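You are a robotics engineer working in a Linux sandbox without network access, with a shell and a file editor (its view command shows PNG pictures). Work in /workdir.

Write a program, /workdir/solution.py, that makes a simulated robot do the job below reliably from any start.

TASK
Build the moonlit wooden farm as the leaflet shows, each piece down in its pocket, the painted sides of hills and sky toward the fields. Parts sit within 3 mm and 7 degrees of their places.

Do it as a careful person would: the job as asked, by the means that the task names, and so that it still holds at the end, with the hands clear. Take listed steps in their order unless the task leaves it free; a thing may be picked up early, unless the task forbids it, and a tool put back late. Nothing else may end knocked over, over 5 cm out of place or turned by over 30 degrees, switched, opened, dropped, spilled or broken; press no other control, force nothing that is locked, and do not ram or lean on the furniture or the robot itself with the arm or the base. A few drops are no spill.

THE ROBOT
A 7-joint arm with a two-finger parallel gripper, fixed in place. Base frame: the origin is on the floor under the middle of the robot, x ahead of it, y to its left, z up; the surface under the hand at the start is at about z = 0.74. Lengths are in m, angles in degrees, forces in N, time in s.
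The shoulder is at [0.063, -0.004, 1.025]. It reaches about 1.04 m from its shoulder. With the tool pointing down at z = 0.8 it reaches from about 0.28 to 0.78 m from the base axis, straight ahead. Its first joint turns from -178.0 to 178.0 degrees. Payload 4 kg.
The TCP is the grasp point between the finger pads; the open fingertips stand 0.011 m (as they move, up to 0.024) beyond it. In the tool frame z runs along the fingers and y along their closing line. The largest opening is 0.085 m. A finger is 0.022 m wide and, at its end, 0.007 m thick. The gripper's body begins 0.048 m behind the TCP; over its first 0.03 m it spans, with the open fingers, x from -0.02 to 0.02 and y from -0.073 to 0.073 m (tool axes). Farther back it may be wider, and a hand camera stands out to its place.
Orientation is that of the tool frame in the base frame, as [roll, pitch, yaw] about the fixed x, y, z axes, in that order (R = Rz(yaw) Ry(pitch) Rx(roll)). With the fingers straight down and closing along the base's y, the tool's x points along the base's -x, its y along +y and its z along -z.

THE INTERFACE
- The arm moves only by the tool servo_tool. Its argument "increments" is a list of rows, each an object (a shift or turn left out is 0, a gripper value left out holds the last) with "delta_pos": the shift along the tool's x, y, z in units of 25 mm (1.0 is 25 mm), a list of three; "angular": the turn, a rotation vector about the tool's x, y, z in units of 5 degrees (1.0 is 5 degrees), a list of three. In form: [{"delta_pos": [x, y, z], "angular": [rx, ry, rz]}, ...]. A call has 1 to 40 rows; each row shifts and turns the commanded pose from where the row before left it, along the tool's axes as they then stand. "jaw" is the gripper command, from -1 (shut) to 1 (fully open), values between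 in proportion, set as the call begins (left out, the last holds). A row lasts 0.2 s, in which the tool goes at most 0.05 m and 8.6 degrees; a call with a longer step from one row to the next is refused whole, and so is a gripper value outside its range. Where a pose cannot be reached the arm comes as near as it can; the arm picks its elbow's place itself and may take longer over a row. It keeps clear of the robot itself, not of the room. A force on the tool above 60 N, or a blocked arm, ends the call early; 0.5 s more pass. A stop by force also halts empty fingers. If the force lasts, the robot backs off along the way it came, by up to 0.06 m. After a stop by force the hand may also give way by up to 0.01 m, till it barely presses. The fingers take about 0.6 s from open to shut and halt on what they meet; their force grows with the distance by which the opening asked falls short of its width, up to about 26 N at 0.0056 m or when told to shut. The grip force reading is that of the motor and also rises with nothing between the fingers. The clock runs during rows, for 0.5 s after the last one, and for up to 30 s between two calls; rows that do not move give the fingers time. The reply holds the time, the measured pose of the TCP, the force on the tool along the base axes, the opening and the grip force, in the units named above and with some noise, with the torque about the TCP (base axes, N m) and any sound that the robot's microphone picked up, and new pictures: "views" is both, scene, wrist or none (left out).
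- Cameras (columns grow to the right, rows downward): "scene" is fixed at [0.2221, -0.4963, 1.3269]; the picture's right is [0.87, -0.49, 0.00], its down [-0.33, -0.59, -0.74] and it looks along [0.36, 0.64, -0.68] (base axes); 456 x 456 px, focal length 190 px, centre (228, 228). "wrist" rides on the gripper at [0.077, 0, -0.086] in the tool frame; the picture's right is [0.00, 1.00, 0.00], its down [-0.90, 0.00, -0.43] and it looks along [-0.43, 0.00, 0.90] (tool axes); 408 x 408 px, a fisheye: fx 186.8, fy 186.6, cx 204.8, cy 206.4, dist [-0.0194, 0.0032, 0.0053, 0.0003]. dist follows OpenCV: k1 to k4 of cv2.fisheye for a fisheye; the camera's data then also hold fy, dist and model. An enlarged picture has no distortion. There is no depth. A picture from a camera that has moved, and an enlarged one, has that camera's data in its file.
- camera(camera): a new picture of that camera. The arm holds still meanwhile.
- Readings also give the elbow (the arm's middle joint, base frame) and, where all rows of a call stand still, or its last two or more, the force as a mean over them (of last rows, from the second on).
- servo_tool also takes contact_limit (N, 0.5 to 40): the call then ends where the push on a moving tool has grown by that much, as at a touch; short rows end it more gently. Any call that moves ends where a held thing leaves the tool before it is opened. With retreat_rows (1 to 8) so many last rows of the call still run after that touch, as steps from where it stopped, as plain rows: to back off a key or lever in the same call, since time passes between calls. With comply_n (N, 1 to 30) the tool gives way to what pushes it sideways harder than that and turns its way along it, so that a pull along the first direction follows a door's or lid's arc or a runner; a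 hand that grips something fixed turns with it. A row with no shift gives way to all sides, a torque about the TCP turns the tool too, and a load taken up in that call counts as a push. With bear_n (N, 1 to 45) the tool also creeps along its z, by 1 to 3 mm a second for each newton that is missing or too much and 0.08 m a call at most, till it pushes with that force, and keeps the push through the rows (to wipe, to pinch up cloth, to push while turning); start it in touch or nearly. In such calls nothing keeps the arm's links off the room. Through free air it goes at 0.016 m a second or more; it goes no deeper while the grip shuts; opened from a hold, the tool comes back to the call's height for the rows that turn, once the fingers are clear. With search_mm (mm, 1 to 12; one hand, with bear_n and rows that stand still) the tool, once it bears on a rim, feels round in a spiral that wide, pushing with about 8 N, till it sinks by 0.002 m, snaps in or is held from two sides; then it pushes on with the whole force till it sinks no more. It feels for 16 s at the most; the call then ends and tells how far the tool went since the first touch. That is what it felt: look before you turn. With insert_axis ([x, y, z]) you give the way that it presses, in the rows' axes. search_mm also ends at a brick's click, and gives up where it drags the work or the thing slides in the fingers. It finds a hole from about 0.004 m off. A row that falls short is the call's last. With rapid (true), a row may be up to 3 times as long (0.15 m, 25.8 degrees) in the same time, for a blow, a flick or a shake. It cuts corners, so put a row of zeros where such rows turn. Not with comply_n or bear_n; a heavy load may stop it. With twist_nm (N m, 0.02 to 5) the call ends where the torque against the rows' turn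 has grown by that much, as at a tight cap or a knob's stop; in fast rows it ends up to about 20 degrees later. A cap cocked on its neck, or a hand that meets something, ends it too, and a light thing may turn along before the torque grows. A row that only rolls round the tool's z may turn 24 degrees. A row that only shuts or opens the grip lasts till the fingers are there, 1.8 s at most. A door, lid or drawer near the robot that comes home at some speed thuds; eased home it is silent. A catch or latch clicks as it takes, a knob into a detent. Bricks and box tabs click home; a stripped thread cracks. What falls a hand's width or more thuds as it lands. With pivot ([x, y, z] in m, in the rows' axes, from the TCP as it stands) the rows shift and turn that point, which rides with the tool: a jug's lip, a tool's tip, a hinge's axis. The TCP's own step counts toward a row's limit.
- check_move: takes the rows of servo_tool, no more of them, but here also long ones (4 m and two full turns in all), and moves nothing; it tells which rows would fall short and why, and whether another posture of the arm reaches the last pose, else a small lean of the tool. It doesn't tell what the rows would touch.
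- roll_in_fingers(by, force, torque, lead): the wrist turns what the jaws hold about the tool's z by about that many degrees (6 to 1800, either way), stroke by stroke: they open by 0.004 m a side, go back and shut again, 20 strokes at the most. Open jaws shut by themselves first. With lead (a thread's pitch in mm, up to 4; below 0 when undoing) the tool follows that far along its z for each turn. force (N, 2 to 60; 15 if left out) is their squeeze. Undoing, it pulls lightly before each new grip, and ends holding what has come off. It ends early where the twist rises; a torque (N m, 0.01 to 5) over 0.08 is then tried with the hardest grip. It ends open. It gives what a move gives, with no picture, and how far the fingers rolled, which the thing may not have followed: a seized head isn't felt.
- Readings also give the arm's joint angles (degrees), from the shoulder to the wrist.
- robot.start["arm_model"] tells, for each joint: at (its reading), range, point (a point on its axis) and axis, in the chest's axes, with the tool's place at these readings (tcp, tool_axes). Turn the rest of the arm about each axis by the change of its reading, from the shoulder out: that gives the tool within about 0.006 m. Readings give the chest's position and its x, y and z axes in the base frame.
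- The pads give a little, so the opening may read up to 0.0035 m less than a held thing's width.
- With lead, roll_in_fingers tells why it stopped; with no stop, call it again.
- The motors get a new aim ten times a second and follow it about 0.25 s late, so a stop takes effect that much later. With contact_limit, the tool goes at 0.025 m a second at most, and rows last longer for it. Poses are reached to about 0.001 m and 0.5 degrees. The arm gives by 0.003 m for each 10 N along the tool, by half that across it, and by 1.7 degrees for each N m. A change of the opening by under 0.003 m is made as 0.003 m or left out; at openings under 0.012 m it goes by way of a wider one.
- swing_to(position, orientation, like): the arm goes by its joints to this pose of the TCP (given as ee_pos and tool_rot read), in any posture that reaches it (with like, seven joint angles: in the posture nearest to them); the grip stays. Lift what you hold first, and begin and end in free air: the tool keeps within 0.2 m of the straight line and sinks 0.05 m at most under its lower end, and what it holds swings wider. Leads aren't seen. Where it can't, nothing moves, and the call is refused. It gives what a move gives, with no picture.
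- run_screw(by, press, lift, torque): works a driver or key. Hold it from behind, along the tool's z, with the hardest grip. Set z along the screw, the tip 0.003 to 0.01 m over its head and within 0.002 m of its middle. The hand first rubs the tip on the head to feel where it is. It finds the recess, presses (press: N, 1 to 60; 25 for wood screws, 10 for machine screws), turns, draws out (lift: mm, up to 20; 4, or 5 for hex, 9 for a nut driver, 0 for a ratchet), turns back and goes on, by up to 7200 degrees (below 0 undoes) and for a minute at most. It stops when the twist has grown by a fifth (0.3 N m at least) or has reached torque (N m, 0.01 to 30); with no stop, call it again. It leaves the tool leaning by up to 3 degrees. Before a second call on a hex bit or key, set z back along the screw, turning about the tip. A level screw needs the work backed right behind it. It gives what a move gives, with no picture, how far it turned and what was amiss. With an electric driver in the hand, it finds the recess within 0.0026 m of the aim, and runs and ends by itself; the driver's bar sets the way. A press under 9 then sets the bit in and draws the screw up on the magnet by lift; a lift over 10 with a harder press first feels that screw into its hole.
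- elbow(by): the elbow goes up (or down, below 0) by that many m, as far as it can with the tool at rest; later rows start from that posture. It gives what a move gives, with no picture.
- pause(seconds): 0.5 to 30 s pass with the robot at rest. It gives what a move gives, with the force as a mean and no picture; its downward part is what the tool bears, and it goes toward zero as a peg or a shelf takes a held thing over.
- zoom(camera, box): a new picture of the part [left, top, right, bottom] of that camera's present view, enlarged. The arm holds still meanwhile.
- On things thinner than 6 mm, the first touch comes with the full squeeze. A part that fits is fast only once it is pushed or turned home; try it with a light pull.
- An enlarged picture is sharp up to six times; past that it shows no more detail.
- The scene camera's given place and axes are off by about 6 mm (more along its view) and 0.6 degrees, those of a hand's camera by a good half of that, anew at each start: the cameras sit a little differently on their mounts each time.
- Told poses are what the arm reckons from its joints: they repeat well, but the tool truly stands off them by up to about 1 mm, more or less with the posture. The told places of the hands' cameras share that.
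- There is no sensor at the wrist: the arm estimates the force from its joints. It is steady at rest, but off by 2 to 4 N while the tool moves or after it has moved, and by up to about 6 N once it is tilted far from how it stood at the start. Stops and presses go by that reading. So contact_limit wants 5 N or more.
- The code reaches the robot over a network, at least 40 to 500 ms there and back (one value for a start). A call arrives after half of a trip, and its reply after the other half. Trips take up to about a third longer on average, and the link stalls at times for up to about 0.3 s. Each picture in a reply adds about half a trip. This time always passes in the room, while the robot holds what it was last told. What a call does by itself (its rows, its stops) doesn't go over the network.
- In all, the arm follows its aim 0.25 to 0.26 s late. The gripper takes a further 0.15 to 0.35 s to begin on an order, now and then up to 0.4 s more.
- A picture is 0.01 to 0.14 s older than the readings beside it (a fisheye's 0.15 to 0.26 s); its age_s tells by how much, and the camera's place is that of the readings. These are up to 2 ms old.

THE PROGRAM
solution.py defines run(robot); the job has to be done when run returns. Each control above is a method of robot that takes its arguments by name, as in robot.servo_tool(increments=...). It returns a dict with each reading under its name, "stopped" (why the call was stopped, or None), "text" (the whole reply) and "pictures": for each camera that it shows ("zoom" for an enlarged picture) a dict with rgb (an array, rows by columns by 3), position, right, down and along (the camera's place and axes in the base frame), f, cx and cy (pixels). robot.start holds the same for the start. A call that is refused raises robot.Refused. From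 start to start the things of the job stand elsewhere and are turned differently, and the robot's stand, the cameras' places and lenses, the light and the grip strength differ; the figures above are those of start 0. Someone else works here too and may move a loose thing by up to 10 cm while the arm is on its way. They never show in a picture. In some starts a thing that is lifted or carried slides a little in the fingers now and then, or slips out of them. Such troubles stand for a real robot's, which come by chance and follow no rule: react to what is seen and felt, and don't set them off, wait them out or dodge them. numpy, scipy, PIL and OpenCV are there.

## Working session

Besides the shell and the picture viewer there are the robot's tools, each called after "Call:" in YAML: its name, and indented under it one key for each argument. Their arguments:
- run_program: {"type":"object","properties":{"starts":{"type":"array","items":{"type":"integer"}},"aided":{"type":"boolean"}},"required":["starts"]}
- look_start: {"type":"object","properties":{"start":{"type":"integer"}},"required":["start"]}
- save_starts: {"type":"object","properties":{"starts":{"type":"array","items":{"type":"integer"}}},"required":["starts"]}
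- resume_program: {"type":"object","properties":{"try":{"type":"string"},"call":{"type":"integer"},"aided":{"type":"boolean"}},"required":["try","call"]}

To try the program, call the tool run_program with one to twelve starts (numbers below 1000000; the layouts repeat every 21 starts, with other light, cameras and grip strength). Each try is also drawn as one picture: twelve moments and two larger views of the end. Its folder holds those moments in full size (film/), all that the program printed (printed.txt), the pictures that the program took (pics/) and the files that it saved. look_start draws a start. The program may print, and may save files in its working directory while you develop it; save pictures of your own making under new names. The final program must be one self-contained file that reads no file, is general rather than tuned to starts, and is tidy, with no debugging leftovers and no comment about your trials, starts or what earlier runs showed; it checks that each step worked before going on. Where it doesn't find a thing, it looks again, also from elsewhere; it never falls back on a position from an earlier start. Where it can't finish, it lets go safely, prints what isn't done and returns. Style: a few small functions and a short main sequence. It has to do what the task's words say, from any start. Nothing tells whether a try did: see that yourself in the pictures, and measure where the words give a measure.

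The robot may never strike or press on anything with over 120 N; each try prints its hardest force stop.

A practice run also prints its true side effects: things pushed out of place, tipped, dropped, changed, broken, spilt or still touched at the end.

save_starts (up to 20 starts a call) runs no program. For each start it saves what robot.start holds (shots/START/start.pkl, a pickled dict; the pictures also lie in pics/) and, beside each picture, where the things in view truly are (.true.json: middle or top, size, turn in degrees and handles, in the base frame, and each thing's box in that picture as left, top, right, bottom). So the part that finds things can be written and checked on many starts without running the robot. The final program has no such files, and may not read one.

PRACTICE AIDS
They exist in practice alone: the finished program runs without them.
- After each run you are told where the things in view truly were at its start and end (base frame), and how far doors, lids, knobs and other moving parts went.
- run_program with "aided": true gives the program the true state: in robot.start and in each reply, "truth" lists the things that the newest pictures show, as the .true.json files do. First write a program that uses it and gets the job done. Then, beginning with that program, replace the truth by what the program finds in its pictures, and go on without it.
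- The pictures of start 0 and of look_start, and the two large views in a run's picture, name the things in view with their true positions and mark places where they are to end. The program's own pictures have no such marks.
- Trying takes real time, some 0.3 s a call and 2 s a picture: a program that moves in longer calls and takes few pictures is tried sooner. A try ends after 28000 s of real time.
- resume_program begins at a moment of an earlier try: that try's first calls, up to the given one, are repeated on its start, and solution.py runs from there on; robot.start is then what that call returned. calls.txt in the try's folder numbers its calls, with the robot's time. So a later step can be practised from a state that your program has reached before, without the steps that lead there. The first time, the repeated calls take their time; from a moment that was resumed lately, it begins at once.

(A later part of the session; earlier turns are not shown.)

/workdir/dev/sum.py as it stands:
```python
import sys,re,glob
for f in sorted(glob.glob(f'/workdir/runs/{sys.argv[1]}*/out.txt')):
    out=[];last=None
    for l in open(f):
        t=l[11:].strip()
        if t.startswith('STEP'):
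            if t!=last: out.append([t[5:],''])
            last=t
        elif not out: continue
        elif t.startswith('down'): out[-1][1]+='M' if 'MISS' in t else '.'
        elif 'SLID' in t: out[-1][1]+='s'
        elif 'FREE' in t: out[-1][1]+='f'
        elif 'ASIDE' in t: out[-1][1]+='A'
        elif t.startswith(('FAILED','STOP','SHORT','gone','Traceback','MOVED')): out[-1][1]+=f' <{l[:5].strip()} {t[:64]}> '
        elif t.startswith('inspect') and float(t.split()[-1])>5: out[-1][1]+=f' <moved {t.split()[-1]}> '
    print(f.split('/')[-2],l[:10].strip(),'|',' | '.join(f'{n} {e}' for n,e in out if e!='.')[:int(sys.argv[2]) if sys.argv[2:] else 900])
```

Call:
run_program:
  starts: [113,117,118,119,120,121,122,123,124,125,126,127]

```text
start 113: the program ran to its end; ended at 1439 s after 814 calls; force stops 0; side effects: none; picture: runs/028_start113/film.png
truly, at the start (base frame, m): night sky panel middle [0.685, -0.295, 0.823], turned -135.0 degrees; olive hill panel middle [0.646, -0.256, 0.801], turned -135.0 degrees; wide green hill middle [0.651, -0.173, 0.79], turned -135.0 degrees; narrow green hill middle [0.558, -0.267, 0.789], turned -135.0 degrees; wooden moon middle [0.625, -0.108, 0.821], turned -135.0 degrees; wooden tree middle [0.677, -0.354, 0.773], turned -96.0 degrees; wooden tree middle [0.506, -0.187, 0.782], turned -4.0 degrees; wooden tree middle [0.567, -0.481, 0.773], turned -131.0 degrees; green field tile middle [0.517, -0.13, 0.758], turned -135.0 degrees; red field tile middle [0.547, -0.064, 0.758], turned -180.0 degrees; olive field tile middle [0.402, -0.225, 0.758], turned -144.0 degrees; wooden barn middle [0.071, -0.468, 0.767], turned 172.0 degrees; barn roof middle [0.25, -0.656, 0.76], turned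 -65.0 degrees; wooden farmhouse middle [0.185, -0.7, 0.771], turned 104.0 degrees; farmhouse roof middle [0.001, -0.543, 0.76], turned 141.0 degrees; wooden chimney middle [0.435, -0.577, 0.763], turned 180.0 degrees
truly, at the end (base frame, m): night sky panel middle [0.469, -0.474, 0.831], turned -135.0 degrees; olive hill panel middle [0.442, -0.447, 0.809], turned -135.0 degrees; wide green hill middle [0.47, -0.388, 0.798], turned -135.0 degrees; narrow green hill middle [0.373, -0.485, 0.797], turned -135.0 degrees; wooden moon middle [0.43, -0.485, 0.829], turned -135.0 degrees; wooden tree middle [0.292, -0.455, 0.794], turned -120.0 degrees; wooden tree middle [0.412, -0.41, 0.794], turned -30.0 degrees; wooden tree middle [0.387, -0.434, 0.794], turned -135.0 degrees; green field tile middle [0.408, -0.308, 0.77], turned -180.0 degrees; red field tile middle [0.366, -0.35, 0.77], turned 90.0 degrees; olive field tile middle [0.324, -0.393, 0.77], turned 180.0 degrees; wooden barn middle [0.466, -0.331, 0.781], turned -135.0 degrees; barn roof middle [0.467, -0.331, 0.808], turned 45.0 degrees; wooden farmhouse middle [0.345, -0.461, 0.783], turned 45.0 degrees; farmhouse roof middle [0.346, -0.461, 0.813], turned -135.0 degrees; wooden chimney middle [0.346, -0.462, 0.825], turned -135.0 degrees
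The farm is built.

start 117: the program ran to its end; ended at 1563 s after 849 calls; force stops 0; side effects: none; picture: runs/028_start117/film.png
truly, at the start (base frame, m): night sky panel middle [0.685, -0.224, 0.823], turned -135.0 degrees; olive hill panel middle [0.646, -0.185, 0.801], turned -135.0 degrees; wide green hill middle [0.651, -0.103, 0.79], turned -135.0 degrees; narrow green hill middle [0.558, -0.196, 0.789], turned -135.0 degrees; wooden moon middle [0.625, -0.037, 0.821], turned -135.0 degrees; wooden tree middle [0.583, -0.357, 0.782], turned -173.0 degrees; wooden tree middle [0.489, -0.072, 0.782], turned -22.0 degrees; wooden tree middle [0.525, -0.408, 0.782], turned 47.0 degrees; red field tile middle [0.591, 0.001, 0.758], turned -4.0 degrees; olive field tile middle [0.34, -0.219, 0.758], turned -29.0 degrees; wooden barn middle [0.365, -0.545, 0.769], turned -50.0 degrees; barn roof middle [0.185, -0.288, 0.758], turned -39.0 degrees; wooden farmhouse middle [0.225, -0.535, 0.771], turned -133.0 degrees; farmhouse roof middle [0.143, -0.549, 0.761], turned 153.0 degrees; wooden chimney middle [0.254, -0.47, 0.763], turned -70.0 degrees; wooden silo middle [0.138, -0.651, 0.78], turned 34.0 degrees
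truly, at the end (base frame, m): night sky panel middle [0.469, -0.403, 0.831], turned -135.0 degrees; olive hill panel middle [0.441, -0.376, 0.809], turned -135.0 degrees; wide green hill middle [0.47, -0.317, 0.798], turned -135.0 degrees; narrow green hill middle [0.373, -0.413, 0.797], turned -135.0 degrees; wooden moon middle [0.431, -0.414, 0.829], turned -135.0 degrees; wooden tree middle [0.292, -0.385, 0.794], turned -148.0 degrees; wooden tree middle [0.411, -0.339, 0.794], turned -62.0 degrees; wooden tree middle [0.386, -0.364, 0.794], turned 46.0 degrees; green field tile middle [0.408, -0.237, 0.77], turned -90.0 degrees; red field tile middle [0.366, -0.28, 0.77], turned -90.0 degrees; olive field tile middle [0.323, -0.322, 0.77], turned 0.0 degrees; wooden barn middle [0.467, -0.26, 0.781], turned 45.0 degrees; barn roof middle [0.466, -0.259, 0.808], turned 45.0 degrees; wooden farmhouse middle [0.345, -0.391, 0.783], turned -135.0 degrees; farmhouse roof middle [0.345, -0.391, 0.813], turned -135.0 degrees; wooden chimney middle [0.345, -0.392, 0.825], turned -45.0 degrees
The farm is built.

start 118: the program ran to its end; ended at 1103 s after 662 calls; force stops 0; side effects: none; picture: runs/028_start118/film.png
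truly, at the start (base frame, m): night sky panel middle [0.685, -0.224, 0.823], turned -135.0 degrees; olive hill panel middle [0.646, -0.185, 0.801], turned -135.0 degrees; wide green hill middle [0.651, -0.103, 0.79], turned -135.0 degrees; narrow green hill middle [0.558, -0.196, 0.789], turned -135.0 degrees; wooden moon middle [0.625, -0.037, 0.821], turned -135.0 degrees; wooden tree middle [0.397, -0.164, 0.782], turned 57.0 degrees; wooden tree middle [0.537, -0.125, 0.786], turned -135.0 degrees; wooden tree middle [0.356, -0.186, 0.782], turned -31.0 degrees; green field tile middle [0.508, -0.047, 0.758], turned -135.0 degrees; red field tile middle [0.558, 0.002, 0.758], turned -135.0 degrees; olive field tile middle [0.441, -0.112, 0.758], turned -156.0 degrees; wooden barn middle [0.146, -0.643, 0.769], turned 55.0 degrees; barn roof middle [0.232, -0.544, 0.76], turned -15.0 degrees; wooden farmhouse middle [0.231, -0.629, 0.771], turned 125.0 degrees; farmhouse roof middle [0.141, -0.475, 0.761], turned 90.0 degrees; wooden chimney middle [0.126, -0.605, 0.763], turned -75.0 degrees
truly, at the end (base frame, m): night sky panel middle [0.468, -0.402, 0.831], turned -135.0 degrees; olive hill panel middle [0.442, -0.376, 0.809], turned -135.0 degrees; wide green hill middle [0.47, -0.316, 0.798], turned -135.0 degrees; narrow green hill middle [0.372, -0.414, 0.797], turned -135.0 degrees; wooden moon middle [0.43, -0.414, 0.829], turned -135.0 degrees; wooden tree middle [0.387, -0.364, 0.794], turned 29.0 degrees; wooden tree middle [0.291, -0.384, 0.794], turned -178.0 degrees; wooden tree middle [0.411, -0.338, 0.794], turned -46.0 degrees; green field tile middle [0.409, -0.237, 0.77], turned 180.0 degrees; red field tile middle [0.366, -0.279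, 0.77], turned 90.0 degrees; olive field tile middle [0.323, -0.321, 0.77], turned -180.0 degrees; wooden barn middle [0.466, -0.259, 0.781], turned 45.0 degrees; barn roof middle [0.466, -0.259, 0.808], turned 45.0 degrees; wooden farmhouse middle [0.345, -0.391, 0.783], turned -135.0 degrees; farmhouse roof middle [0.346, -0.391, 0.813], turned 45.0 degrees; wooden chimney middle [0.345, -0.391, 0.825], turned -45.0 degrees
The farm is built.

start 119: the program ran to its end; ended at 1735 s after 1052 calls; force stops 0; side effects: none; picture: runs/028_start119/film.png
truly, at the start (base frame, m): night sky panel middle [0.721, -0.189, 0.823], turned -135.0 degrees; olive hill panel middle [0.682, -0.15, 0.801], turned -135.0 degrees; wide green hill middle [0.687, -0.067, 0.79], turned -135.0 degrees; narrow green hill middle [0.593, -0.161, 0.789], turned -135.0 degrees; wooden moon middle [0.66, -0.002, 0.821], turned -135.0 degrees; wooden tree middle [0.427, -0.13, 0.782], turned -169.0 degrees; wooden tree middle [0.685, -0.295, 0.773], turned -8.0 degrees; wooden tree middle [0.52, -0.031, 0.782], turned 117.0 degrees; green field tile middle [0.371, -0.173, 0.758], turned -6.0 degrees; red field tile middle [0.581, 0.009, 0.758], turned -14.0 degrees; olive field tile middle [0.494, -0.103, 0.758], turned -122.0 degrees; wooden barn middle [0.245, -0.675, 0.769], turned -148.0 degrees; barn roof middle [0.212, -0.518, 0.76], turned -135.0 degrees; wooden farmhouse middle [0.138, -0.576, 0.771], turned 65.0 degrees; farmhouse roof middle [0.12, -0.43, 0.761], turned 49.0 degrees; wooden chimney middle [0.187, -0.325, 0.763], turned -172.0 degrees
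truly, at the end (base frame, m): night sky panel middle [0.504, -0.368, 0.831], turned -135.0 degrees; olive hill panel middle [0.478, -0.341, 0.809], turned -135.0 degrees; wide green hill middle [0.506, -0.282, 0.798], turned -135.0 degrees; narrow green hill middle [0.409, -0.379, 0.797], turned -135.0 degrees; wooden moon middle [0.466, -0.379, 0.829], turned -135.0 degrees; wooden tree middle [0.422, -0.328, 0.794], turned 163.0 degrees; wooden tree middle [0.327, -0.35, 0.794], turned -59.0 degrees; wooden tree middle [0.447, -0.303, 0.794], turned 87.0 degrees; green field tile middle [0.444, -0.202, 0.77], turned 0.0 degrees; red field tile middle [0.402, -0.244, 0.77], turned -90.0 degrees; olive field tile middle [0.359, -0.286, 0.77], turned 180.0 degrees; wooden barn middle [0.502, -0.224, 0.781], turned -135.0 degrees; barn roof middle [0.502, -0.224, 0.808], turned -135.0 degrees; wooden farmhouse middle [0.381, -0.355, 0.783], turned 45.0 degrees; farmhouse roof middle [0.381, -0.355, 0.813], turned 45.0 degrees; wooden chimney middle [0.381, -0.355, 0.825], turned -45.0 degrees
The farm is built.

start 120: the program ran to its end; ended at 1598 s after 927 calls; force stops 0; side effects: none; picture: runs/028_start120/film.png
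truly, at the start (base frame, m): night sky panel middle [0.721, -0.118, 0.823], turned -135.0 degrees; olive hill panel middle [0.682, -0.079, 0.801], turned -135.0 degrees; wide green hill middle [0.687, 0.003, 0.79], turned -135.0 degrees; narrow green hill middle [0.593, -0.09, 0.789], turned -135.0 degrees; wooden moon middle [0.66, 0.069, 0.821], turned -135.0 degrees; wooden tree middle [0.529, -0.011, 0.782], turned -88.0 degrees; wooden tree middle [0.748, -0.273, 0.752], turned 93.0 degrees; wooden tree middle [0.642, -0.249, 0.773], turned -3.0 degrees; green field tile middle [0.399, -0.076, 0.758], turned 126.0 degrees; red field tile middle [0.578, 0.073, 0.758], turned -124.0 degrees; olive field tile middle [0.513, 0.045, 0.758], turned 38.0 degrees; wooden barn middle [0.153, -0.289, 0.769], turned 177.0 degrees; barn roof middle [0.269, -0.166, 0.76], turned -25.0 degrees; wooden farmhouse middle [0.213, -0.554, 0.771], turned 42.0 degrees; farmhouse roof middle [0.084, -0.474, 0.759], turned 51.0 degrees; wooden chimney middle [0.277, -0.554, 0.763], turned 28.0 degrees
truly, at the end (base frame, m): night sky panel middle [0.504, -0.297, 0.831], turned -135.0 degrees; olive hill panel middle [0.477, -0.27, 0.809], turned -135.0 degrees; wide green hill middle [0.505, -0.21, 0.798], turned -135.0 degrees; narrow green hill middle [0.408, -0.308, 0.797], turned -135.0 degrees; wooden moon middle [0.466, -0.308, 0.829], turned -135.0 degrees; wooden tree middle [0.446, -0.233, 0.794], turned -119.0 degrees; wooden tree middle [0.327, -0.279, 0.794], turned -150.0 degrees; wooden tree middle [0.421, -0.257, 0.794], turned -16.0 degrees; green field tile middle [0.443, -0.131, 0.77], turned 90.0 degrees; red field tile middle [0.401, -0.173, 0.77],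 turned 180.0 degrees; olive field tile middle [0.359, -0.216, 0.77], turned 0.0 degrees; wooden barn middle [0.501, -0.154, 0.781], turned -135.0 degrees; barn roof middle [0.501, -0.153, 0.808], turned 44.0 degrees; wooden farmhouse middle [0.38, -0.285, 0.783], turned 45.0 degrees; farmhouse roof middle [0.38, -0.285, 0.813], turned 45.0 degrees; wooden chimney middle [0.38, -0.284, 0.825], turned 44.0 degrees
The farm is built.

start 121: the program ran to its end; ended at 3413 s after 1747 calls; force stops 0; side effects: none; picture: runs/028_start121/film.png
truly, at the start (base frame, m): night sky panel middle [0.685, -0.295, 0.823], turned -135.0 degrees; olive hill panel middle [0.646, -0.256, 0.801], turned -135.0 degrees; wide green hill middle [0.651, -0.173, 0.79], turned -135.0 degrees; narrow green hill middle [0.558, -0.267, 0.789], turned -135.0 degrees; wooden moon middle [0.625, -0.108, 0.821], turned -135.0 degrees; wooden tree middle [0.529, -0.132, 0.782], turned -62.0 degrees; wooden tree middle [0.537, -0.196, 0.786], turned -135.0 degrees; wooden tree middle [0.431, -0.204, 0.782], turned 62.0 degrees; green field tile middle [0.652, -0.387, 0.754], turned -69.0 degrees; red field tile middle [0.559, -0.089, 0.758], turned 41.0 degrees; olive field tile middle [0.5, -0.172, 0.758], turned 137.0 degrees; wooden barn middle [0.351, -0.629, 0.769], turned 73.0 degrees; barn roof middle [0.178, -0.361, 0.758], turned 167.0 degrees; wooden farmhouse middle [0.101, -0.469, 0.771], turned 79.0 degrees; farmhouse roof middle [0.129, -0.687, 0.761], turned 133.0 degrees; wooden chimney middle [0.21, -0.749, 0.763], turned 101.0 degrees
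truly, at the end (base frame, m): night sky panel middle [0.469, -0.474, 0.831], turned -135.0 degrees; olive hill panel middle [0.442, -0.448, 0.809], turned -135.0 degrees; wide green hill middle [0.47, -0.388, 0.798], turned -135.0 degrees; narrow green hill middle [0.373, -0.485, 0.797], turned -135.0 degrees; wooden moon middle [0.431, -0.485, 0.829], turned -135.0 degrees; wooden tree middle [0.387, -0.434, 0.794], turned -94.0 degrees; wooden tree middle [0.412, -0.41, 0.794], turned -169.0 degrees; wooden tree middle [0.292, -0.456, 0.794], turned 28.0 degrees; green field tile middle [0.409, -0.308, 0.77], turned -90.0 degrees; red field tile middle [0.366, -0.351, 0.77], turned 0.0 degrees; olive field tile middle [0.323, -0.393, 0.77], turned 90.0 degrees; wooden barn middle [0.467, -0.331, 0.781], turned 45.0 degrees; barn roof middle [0.252, -0.534, 0.759], turned 90.0 degrees; wooden farmhouse middle [0.346, -0.462, 0.783], turned 45.0 degrees; farmhouse roof middle [0.346, -0.462, 0.813], turned -135.0 degrees; wooden chimney middle [0.347, -0.462, 0.825], turned 135.0 degrees
Not done: green tile, red tile, olive tile, farmhouse, barn, pumpkin, silo, dome, farmhouse roof, barn roof, left tree, middle tree, right tree, chimney, narrow hill, olive hill, moon, sky

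start 122: the program ran to its end; ended at 1095 s after 715 calls; force stops 0; side effects: none; picture: runs/028_start122/film.png
truly, at the start (base frame, m): night sky panel middle [0.685, -0.154, 0.823], turned -135.0 degrees; olive hill panel middle [0.646, -0.115, 0.801], turned -135.0 degrees; wide green hill middle [0.651, -0.032, 0.79], turned -135.0 degrees; narrow green hill middle [0.558, -0.125, 0.789], turned -135.0 degrees; wooden moon middle [0.625, 0.034, 0.821], turned -135.0 degrees; wooden tree middle [0.431, -0.059, 0.782], turned -64.0 degrees; wooden tree middle [0.537, -0.055, 0.786], turned -135.0 degrees; wooden tree middle [0.666, -0.225, 0.773], turned -34.0 degrees; green field tile middle [0.578, 0.093, 0.758], turned -56.0 degrees; red field tile middle [0.375, -0.117, 0.758], turned 140.0 degrees; olive field tile middle [0.487, -0.033, 0.758], turned 70.0 degrees; wooden barn middle [0.14, -0.365, 0.769], turned -114.0 degrees; barn roof middle [0.073, -0.344, 0.76], turned 125.0 degrees; wooden farmhouse middle [0.225, -0.349, 0.771], turned -74.0 degrees; farmhouse roof middle [0.221, -0.233, 0.761], turned -95.0 degrees; wooden chimney middle [0.245, -0.557, 0.763], turned 29.0 degrees
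truly, at the end (base frame, m): night sky panel middle [0.468, -0.332, 0.831], turned -135.0 degrees; olive hill panel middle [0.442, -0.305, 0.809], turned -135.0 degrees; wide green hill middle [0.47, -0.246, 0.798], turned -135.0 degrees; narrow green hill middle [0.373, -0.343, 0.797], turned -135.0 degrees; wooden moon middle [0.43, -0.344, 0.829], turned -135.0 degrees; wooden tree middle [0.411, -0.268, 0.794], turned -91.0 degrees; wooden tree middle [0.386, -0.293, 0.794], turned -167.0 degrees; wooden tree middle [0.292, -0.314, 0.794], turned -136.0 degrees; green field tile middle [0.408, -0.166, 0.77], turned -90.0 degrees; red field tile middle [0.366, -0.209, 0.77], turned 90.0 degrees; olive field tile middle [0.324, -0.251, 0.77], turned 0.0 degrees; wooden barn middle [0.466, -0.189, 0.781], turned 45.0 degrees; barn roof middle [0.466, -0.189, 0.808], turned -135.0 degrees; wooden farmhouse middle [0.345, -0.32, 0.783], turned -135.0 degrees; farmhouse roof middle [0.346, -0.32, 0.813], turned -135.0 degrees; wooden chimney middle [0.346, -0.32, 0.825], turned 45.0 degrees
The farm is built.

start 123: the program ran to its end; ended at 1147 s after 724 calls; force stops 0; side effects: none; picture: runs/028_start123/film.png
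truly, at the start (base frame, m): night sky panel middle [0.721, -0.118, 0.823], turned -135.0 degrees; olive hill panel middle [0.682, -0.079, 0.801], turned -135.0 degrees; wide green hill middle [0.687, 0.003, 0.79], turned -135.0 degrees; narrow green hill middle [0.593, -0.09, 0.789], turned -135.0 degrees; wooden moon middle [0.66, 0.069, 0.821], turned -135.0 degrees; wooden tree middle [0.614, 0.023, 0.786], turned -135.0 degrees; wooden tree middle [0.572, -0.019, 0.786], turned -135.0 degrees; wooden tree middle [0.44, -0.054, 0.782], turned 132.0 degrees; green field tile middle [0.561, 0.071, 0.758], turned 94.0 degrees; red field tile middle [0.625, 0.113, 0.758], turned 176.0 degrees; olive field tile middle [0.502, -0.009, 0.758], turned -17.0 degrees; wooden barn middle [0.242, -0.577, 0.769], turned -39.0 degrees; barn roof middle [0.125, -0.508, 0.759], turned 94.0 degrees; wooden farmhouse middle [0.094, -0.383, 0.771], turned -9.0 degrees; farmhouse roof middle [0.367, -0.449, 0.761], turned -145.0 degrees; wooden chimney middle [0.25, -0.44, 0.763], turned -12.0 degrees
truly, at the end (base frame, m): night sky panel middle [0.504, -0.297, 0.831], turned -135.0 degrees; olive hill panel middle [0.477, -0.271, 0.809], turned -135.0 degrees; wide green hill middle [0.505, -0.211, 0.798], turned -135.0 degrees; narrow green hill middle [0.409, -0.308, 0.797], turned -135.0 degrees; wooden moon middle [0.465, -0.308, 0.829], turned -135.0 degrees; wooden tree middle [0.327, -0.279, 0.794], turned -179.0 degrees; wooden tree middle [0.446, -0.233, 0.794], turned 179.0 degrees; wooden tree middle [0.422, -0.257, 0.794], turned 104.0 degrees; green field tile middle [0.444, -0.131, 0.77], turned 90.0 degrees; red field tile middle [0.401, -0.174, 0.77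], turned 180.0 degrees; olive field tile middle [0.359, -0.216, 0.77], turned -90.0 degrees; wooden barn middle [0.502, -0.154, 0.781], turned 45.0 degrees; barn roof middle [0.501, -0.154, 0.808], turned -135.0 degrees; wooden farmhouse middle [0.381, -0.285, 0.783], turned 45.0 degrees; farmhouse roof middle [0.381, -0.285, 0.813], turned -135.0 degrees; wooden chimney middle [0.381, -0.285, 0.825], turned 45.0 degrees
The farm is built.

start 124: the program ran to its end; ended at 1097 s after 713 calls; force stops 0; side effects: none; picture: runs/028_start124/film.png
truly, at the start (base frame, m): night sky panel middle [0.65, -0.189, 0.823], turned -135.0 degrees; olive hill panel middle [0.611, -0.15, 0.801], turned -135.0 degrees; wide green hill middle [0.616, -0.067, 0.79], turned -135.0 degrees; narrow green hill middle [0.523, -0.161, 0.789], turned -135.0 degrees; wooden moon middle [0.59, -0.002, 0.821], turned -135.0 degrees; wooden tree middle [0.544, -0.047, 0.786], turned -135.0 degrees; wooden tree middle [0.407, -0.096, 0.782], turned -115.0 degrees; wooden tree middle [0.5, -0.361, 0.782], turned -113.0 degrees; green field tile middle [0.473, -0.012, 0.758], turned -135.0 degrees; red field tile middle [0.554, 0.026, 0.758], turned -135.0 degrees; olive field tile middle [0.298, -0.185, 0.758], turned 83.0 degrees; wooden barn middle [0.154, -0.627, 0.769], turned 68.0 degrees; barn roof middle [0.22, -0.458, 0.76], turned -94.0 degrees; wooden farmhouse middle [0.114, -0.568, 0.771], turned -74.0 degrees; farmhouse roof middle [0.088, -0.447, 0.761], turned 178.0 degrees; wooden chimney middle [0.311, -0.546, 0.763], turned 67.0 degrees
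truly, at the end (base frame, m): night sky panel middle [0.433, -0.368, 0.831], turned -135.0 degrees; olive hill panel middle [0.406, -0.341, 0.809], turned -135.0 degrees; wide green hill middle [0.434, -0.282, 0.798], turned -135.0 degrees; narrow green hill middle [0.337, -0.378, 0.797], turned -135.0 degrees; wooden moon middle [0.395, -0.379, 0.829], turned -135.0 degrees; wooden tree middle [0.256, -0.35, 0.794], turned -177.0 degrees; wooden tree middle [0.376, -0.304, 0.794], turned -145.0 degrees; wooden tree middle [0.351, -0.328, 0.794], turned -123.0 degrees; green field tile middle [0.372, -0.202, 0.77], turned -180.0 degrees; red field tile middle [0.33, -0.244, 0.77], turned 180.0 degrees; olive field tile middle [0.288, -0.287, 0.77], turned 90.0 degrees; wooden barn middle [0.43, -0.224, 0.781], turned 45.0 degrees; barn roof middle [0.43, -0.225, 0.808], turned 45.0 degrees; wooden farmhouse middle [0.31, -0.355, 0.783], turned -135.0 degrees; farmhouse roof middle [0.31, -0.355, 0.813], turned -135.0 degrees; wooden chimney middle [0.311, -0.355, 0.825], turned 45.0 degrees
The farm is built.

start 125: the program ran to its end; ended at 1618 s after 908 calls; force stops 0; side effects: none; picture: runs/028_start125/film.png
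truly, at the start (base frame, m): night sky panel middle [0.721, -0.189, 0.823], turned -135.0 degrees; olive hill panel middle [0.682, -0.15, 0.801], turned -135.0 degrees; wide green hill middle [0.687, -0.067, 0.79], turned -135.0 degrees; narrow green hill middle [0.593, -0.161, 0.789], turned -135.0 degrees; wooden moon middle [0.66, -0.001, 0.821], turned -135.0 degrees; wooden tree middle [0.614, -0.047, 0.786], turned -135.0 degrees; wooden tree middle [0.505, -0.11, 0.782], turned -144.0 degrees; wooden tree middle [0.737, -0.24, 0.773], turned 27.0 degrees; green field tile middle [0.551, -0.042, 0.758], turned -31.0 degrees; red field tile middle [0.611, 0.055, 0.758], turned 131.0 degrees; olive field tile middle [0.457, -0.077, 0.758], turned -65.0 degrees; wooden barn middle [0.191, -0.39, 0.769], turned -8.0 degrees; barn roof middle [0.136, -0.576, 0.76], turned 38.0 degrees; wooden farmhouse middle [0.343, -0.474, 0.771], turned 21.0 degrees; farmhouse roof middle [0.343, -0.153, 0.761], turned 101.0 degrees; wooden chimney middle [0.131, -0.422, 0.763], turned -169.0 degrees
truly, at the end (base frame, m): night sky panel middle [0.504, -0.367, 0.831], turned -135.0 degrees; olive hill panel middle [0.477, -0.34, 0.809], turned -135.0 degrees; wide green hill middle [0.505, -0.281, 0.798], turned -135.0 degrees; narrow green hill middle [0.409, -0.378, 0.797], turned -135.0 degrees; wooden moon middle [0.466, -0.379, 0.829], turned -135.0 degrees; wooden tree middle [0.422, -0.328, 0.794], turned -165.0 degrees; wooden tree middle [0.447, -0.303, 0.794], turned -163.0 degrees; wooden tree middle [0.327, -0.35, 0.794], turned 75.0 degrees; green field tile middle [0.444, -0.202, 0.77], turned -90.0 degrees; red field tile middle [0.401, -0.244, 0.77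], turned 90.0 degrees; olive field tile middle [0.359, -0.287, 0.77], turned -90.0 degrees; wooden barn middle [0.502, -0.224, 0.781], turned 45.0 degrees; barn roof middle [0.503, -0.224, 0.808], turned 45.0 degrees; wooden farmhouse middle [0.381, -0.355, 0.783], turned 45.0 degrees; farmhouse roof middle [0.382, -0.355, 0.813], turned 45.0 degrees; wooden chimney middle [0.382, -0.356, 0.825], turned -135.0 degrees
The farm is built.

start 126: the program ran to its end; ended at 1256 s after 767 calls; force stops 0; side effects: none; picture: runs/028_start126/film.png
truly, at the start (base frame, m): night sky panel middle [0.593, 0.326, 0.823], turned -90.0 degrees; olive hill panel middle [0.538, 0.326, 0.801], turned -90.0 degrees; wide green hill middle [0.483, 0.388, 0.79], turned -90.0 degrees; narrow green hill middle [0.483, 0.256, 0.789], turned -90.0 degrees; wooden moon middle [0.418, 0.416, 0.821], turned -90.0 degrees; wooden tree middle [0.363, 0.414, 0.782], turned 59.0 degrees; wooden tree middle [0.418, 0.291, 0.786], turned -90.0 degrees; wooden tree middle [0.632, 0.258, 0.773], turned -75.0 degrees; green field tile middle [0.368, 0.3, 0.758], turned 6.0 degrees; red field tile middle [0.341, 0.25, 0.758], turned -154.0 degrees; olive field tile middle [0.336, 0.183, 0.758], turned 89.0 degrees; wooden barn middle [0.385, -0.187, 0.769], turned 136.0 degrees; barn roof middle [0.304, -0.34, 0.76], turned -174.0 degrees; wooden farmhouse middle [0.465, -0.285, 0.771], turned -87.0 degrees; farmhouse roof middle [0.283, 0.052, 0.76], turned -142.0 degrees; wooden chimney middle [0.509, -0.385, 0.746], turned 70.0 degrees
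truly, at the end (base frame, m): night sky panel middle [0.566, 0.047, 0.831], turned -90.0 degrees; olive hill panel middle [0.528, 0.047, 0.809], turned -90.0 degrees; wide green hill middle [0.506, 0.109, 0.798], turned -90.0 degrees; narrow green hill middle [0.507, -0.028, 0.797], turned -90.0 degrees; wooden moon middle [0.547, 0.012, 0.829], turned -90.0 degrees; wooden tree middle [0.48, 0.017, 0.794], turned -2.0 degrees; wooden tree middle [0.48, 0.051, 0.794], turned -138.0 degrees; wooden tree middle [0.429, -0.066, 0.794], turned -32.0 degrees; green field tile middle [0.406, 0.121, 0.77], turned -45.0 degrees; red field tile middle [0.406, 0.061, 0.77], turned 135.0 degrees; olive field tile middle [0.407, 0.001, 0.77], turned 45.0 degrees; wooden barn middle [0.463, 0.146, 0.781], turned -90.0 degrees; barn roof middle [0.463, 0.146, 0.808], turned -90.0 degrees; wooden farmhouse middle [0.471, -0.031, 0.783], turned -90.0 degrees; farmhouse roof middle [0.471, -0.032, 0.813], turned -90.0 degrees; wooden chimney middle [0.471, -0.032, 0.825], turned 0.0 degrees
The farm is built.

start 127: the program ran to its end; ended at 1989 s after 1066 calls; force stops 0; side effects: none; picture: runs/028_start127/film.png
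truly, at the start (base frame, m): night sky panel middle [0.72, -0.26, 0.823], turned -135.0 degrees; olive hill panel middle [0.682, -0.221, 0.801], turned -135.0 degrees; wide green hill middle [0.687, -0.138, 0.79], turned -135.0 degrees; narrow green hill middle [0.593, -0.231, 0.789], turned -135.0 degrees; wooden moon middle [0.66, -0.072, 0.821], turned -135.0 degrees; wooden tree middle [0.389, -0.221, 0.782], turned -67.0 degrees; wooden tree middle [0.673, -0.468, 0.752], turned -149.0 degrees; wooden tree middle [0.682, -0.364, 0.773], turned 69.0 degrees; green field tile middle [0.749, -0.306, 0.749], turned -89.0 degrees; red field tile middle [0.607, -0.005, 0.758], turned -70.0 degrees; olive field tile middle [0.527, -0.139, 0.758], turned 29.0 degrees; wooden barn middle [0.124, -0.467, 0.769], turned -146.0 degrees; barn roof middle [0.199, -0.6, 0.76], turned 120.0 degrees; wooden farmhouse middle [0.244, -0.723, 0.771], turned 104.0 degrees; farmhouse roof middle [0.157, -0.403, 0.761], turned -35.0 degrees; wooden chimney middle [0.213, -0.465, 0.763], turned 37.0 degrees
truly, at the end (base frame, m): night sky panel middle [0.504, -0.438, 0.831], turned -135.0 degrees; olive hill panel middle [0.477, -0.411, 0.809], turned -135.0 degrees; wide green hill middle [0.505, -0.352, 0.798], turned -135.0 degrees; narrow green hill middle [0.409, -0.449, 0.797], turned -135.0 degrees; wooden moon middle [0.466, -0.45, 0.829], turned -135.0 degrees; wooden tree middle [0.447, -0.374, 0.794], turned -77.0 degrees; wooden tree middle [0.327, -0.42, 0.794], turned 150.0 degrees; wooden tree middle [0.422, -0.399, 0.794], turned 45.0 degrees; green field tile middle [0.443, -0.272, 0.77], turned -90.0 degrees; red field tile middle [0.402, -0.315, 0.77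], turned -90.0 degrees; olive field tile middle [0.358, -0.357, 0.77], turned 0.0 degrees; wooden barn middle [0.502, -0.295, 0.781], turned -135.0 degrees; barn roof middle [0.502, -0.295, 0.808], turned -134.0 degrees; wooden farmhouse middle [0.381, -0.426, 0.783], turned 45.0 degrees; farmhouse roof middle [0.381, -0.426, 0.813], turned 45.0 degrees; wooden chimney middle [0.381, -0.426, 0.825], turned 44.0 degrees
The farm is built.
```

```bash
cd /workdir; wc -l src/*.py; python3 dev/sum.py 028 330 | head -80
```

```text
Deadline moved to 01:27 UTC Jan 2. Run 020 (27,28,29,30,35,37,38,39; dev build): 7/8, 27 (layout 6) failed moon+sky
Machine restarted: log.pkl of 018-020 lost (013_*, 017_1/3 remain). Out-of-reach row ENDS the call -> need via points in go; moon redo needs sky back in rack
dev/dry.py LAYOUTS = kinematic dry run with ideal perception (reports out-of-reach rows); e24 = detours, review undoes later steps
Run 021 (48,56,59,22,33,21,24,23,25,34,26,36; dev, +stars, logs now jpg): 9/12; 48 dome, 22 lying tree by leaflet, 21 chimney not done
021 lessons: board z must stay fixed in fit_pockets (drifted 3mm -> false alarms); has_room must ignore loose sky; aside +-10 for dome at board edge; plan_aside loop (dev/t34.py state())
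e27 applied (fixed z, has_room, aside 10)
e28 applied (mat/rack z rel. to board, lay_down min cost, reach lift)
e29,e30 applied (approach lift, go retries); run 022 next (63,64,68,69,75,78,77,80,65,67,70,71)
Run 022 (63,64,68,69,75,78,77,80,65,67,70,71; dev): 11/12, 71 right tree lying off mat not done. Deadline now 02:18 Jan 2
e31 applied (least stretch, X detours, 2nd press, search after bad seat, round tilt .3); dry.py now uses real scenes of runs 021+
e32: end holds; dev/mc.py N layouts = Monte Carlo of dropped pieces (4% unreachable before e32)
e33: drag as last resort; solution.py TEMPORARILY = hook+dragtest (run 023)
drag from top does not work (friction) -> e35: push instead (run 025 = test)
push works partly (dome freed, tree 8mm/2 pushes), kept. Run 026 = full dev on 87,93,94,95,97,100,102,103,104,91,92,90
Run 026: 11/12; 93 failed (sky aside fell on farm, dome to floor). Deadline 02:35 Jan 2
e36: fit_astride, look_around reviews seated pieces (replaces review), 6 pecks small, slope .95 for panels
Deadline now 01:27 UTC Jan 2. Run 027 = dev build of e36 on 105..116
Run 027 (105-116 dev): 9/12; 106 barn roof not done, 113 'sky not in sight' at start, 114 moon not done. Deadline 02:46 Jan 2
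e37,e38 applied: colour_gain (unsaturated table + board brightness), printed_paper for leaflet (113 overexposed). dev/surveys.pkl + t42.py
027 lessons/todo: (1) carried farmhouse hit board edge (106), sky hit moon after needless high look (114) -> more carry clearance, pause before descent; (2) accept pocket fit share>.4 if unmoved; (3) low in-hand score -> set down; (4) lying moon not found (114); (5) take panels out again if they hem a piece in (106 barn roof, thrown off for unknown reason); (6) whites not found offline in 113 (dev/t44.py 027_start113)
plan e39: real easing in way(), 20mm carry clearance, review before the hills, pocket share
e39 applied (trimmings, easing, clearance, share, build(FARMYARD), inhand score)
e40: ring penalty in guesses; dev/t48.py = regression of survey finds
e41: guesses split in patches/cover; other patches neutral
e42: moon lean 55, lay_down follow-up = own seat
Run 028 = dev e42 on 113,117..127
  120 src/10_geometry.py
  119 src/20_kit.py
   75 src/30_view.py
  134 src/40_board.py
  192 src/45_pieces.py
  135 src/47_scene.py
  220 src/50_arm.py
   75 src/60_plan.py
   63 src/70_setup.py
  497 src/80_job.py
 1630 total
028_start113 1439 v242 | dome A. <moved 10.80> . | right tree A.. | chimney .. <1097 STOP None [1.2, 0.9, -0.8] []>  <1097 SHORT 19.05 0.60 [-17.5, 61.5, 5.7, 2.2, -5.7, 101.1, 0.3]> 
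028_start117 1563 v254 | green tile A.. | red tile .. | pumpkin M. | dome  <733 FAILED the dome has moved>  <742 FAILED the dome is not where it was> .
028_start118 1103 v208 | 
028_start119 1734 v293 | pumpkin MMMMMM <464 FAILED the pumpkin does not go in>  <469 STOP stopped in row 12: the held thing left the tool; the comman>  <469 SHORT 10.16 0.14 [-59.7, 41.6, 6.6, 95.6, -0.5, 51.8, 20.2]>  <488 STOP None [-0.4, 2.9, 0.5] []>  <488 SHORT 28.61 1.22 [-9.3, 62.3, -13.5, 1.1, 13.1, 101.5, 0.0]> . | silo  <moved 5.68> A.A.s. | 
028_start120 1597 v268 | olive tile M. | silo Ms. | farmhouse roof  <590 STOP stopped in row 7: the held thing left the tool; the command>  <590 SHORT 120.55 4.60 [-45.1, 31.0, 24.8, 115.3, -25.8, 41.1, 42.0]>  <590 FAILED stopped in row 7: the held thing left the tool; the comma>  <616 STOP None [-0.5, -0.4, 0.2] []>  <616 SHORT 14.79 0.74 [-4.7, 61.5,
028_start121 3413 v562 | green tile AfM.A <275 FAILED the green tile has moved> A <298 FAILED the green tile has moved> A <319 FAILED the green tile has moved> A <341 FAILED the green tile has moved>  | red tile  <moved 6.34> .sM. | olive tile s. | barn  <608 SHORT 3.12 0.29 [-65.9, 67.6, -0.6, 37.9, 0.5, 74.2, -41.0]>  <611 SHORT 3.31 0.29 [-65.9, 67.7
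028_start122 1095 v214 | olive tile  <211 FAILED the olive tile has moved>  <moved 75.92> M.
028_start123 1147 v222 | green tile s. | chimney . <771 STOP None [-0.1, 2.1, -1.0] []>  <771 SHORT 18.45 1.08 [-4.6, 62.0, -0.2, 1.4, -0.1, 101.4, 0.3]>  | olive hill  <893 STOP stopped in row 9: the held thing left the tool; the command>  <893 SHORT 14.04 0.62 [-32.9, 38.3, -7.6, 81.0, 5.4, 60.8, 69.6]>  <893 FAILED stopped in row 9: the held thing le
028_start124 1097 v216 | red tile f. | barn s. | pumpkin A.. | olive hill M.
028_start125 1617 v285 | olive tile M. | barn  <353 FAILED the barn has moved>  <moved 73.53> . | pumpkin  <moved 8.00> . | right tree A.. | chimney . <1004 FAILED the sky does not sit home> .. <1140 STOP None [0.7, 0.1, -1.6] []>  <1140 SHORT 28.12 1.02 [-9.2, 62.3, -10.6, 1.1, 10.3, 101.5, -0.2]>  <1149 gone sky 9.15>  | wide hill  <moved 7.34> .. | m
028_start126 1256 v220 | olive tile s. | barn roof  <moved 8.07> . | chimney A.A.. | moon M.
028_start127 1989 v316 | green tile A <177 STOP stopped in row 3: the held thing left the tool; the command>  <177 FAILED stopped in row 3: the held thing left the tool; the comma>  <204 STOP None [1.8, -1.1, 0.4] []>  <204 SHORT 42.68 1.45 [-14.0, 61.5, -7.0, 3.0, 6.7, 100.3, -0.1]> A. <326 FAILED the sky does not sit home> . | red tile  <moved 10.88> 
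```

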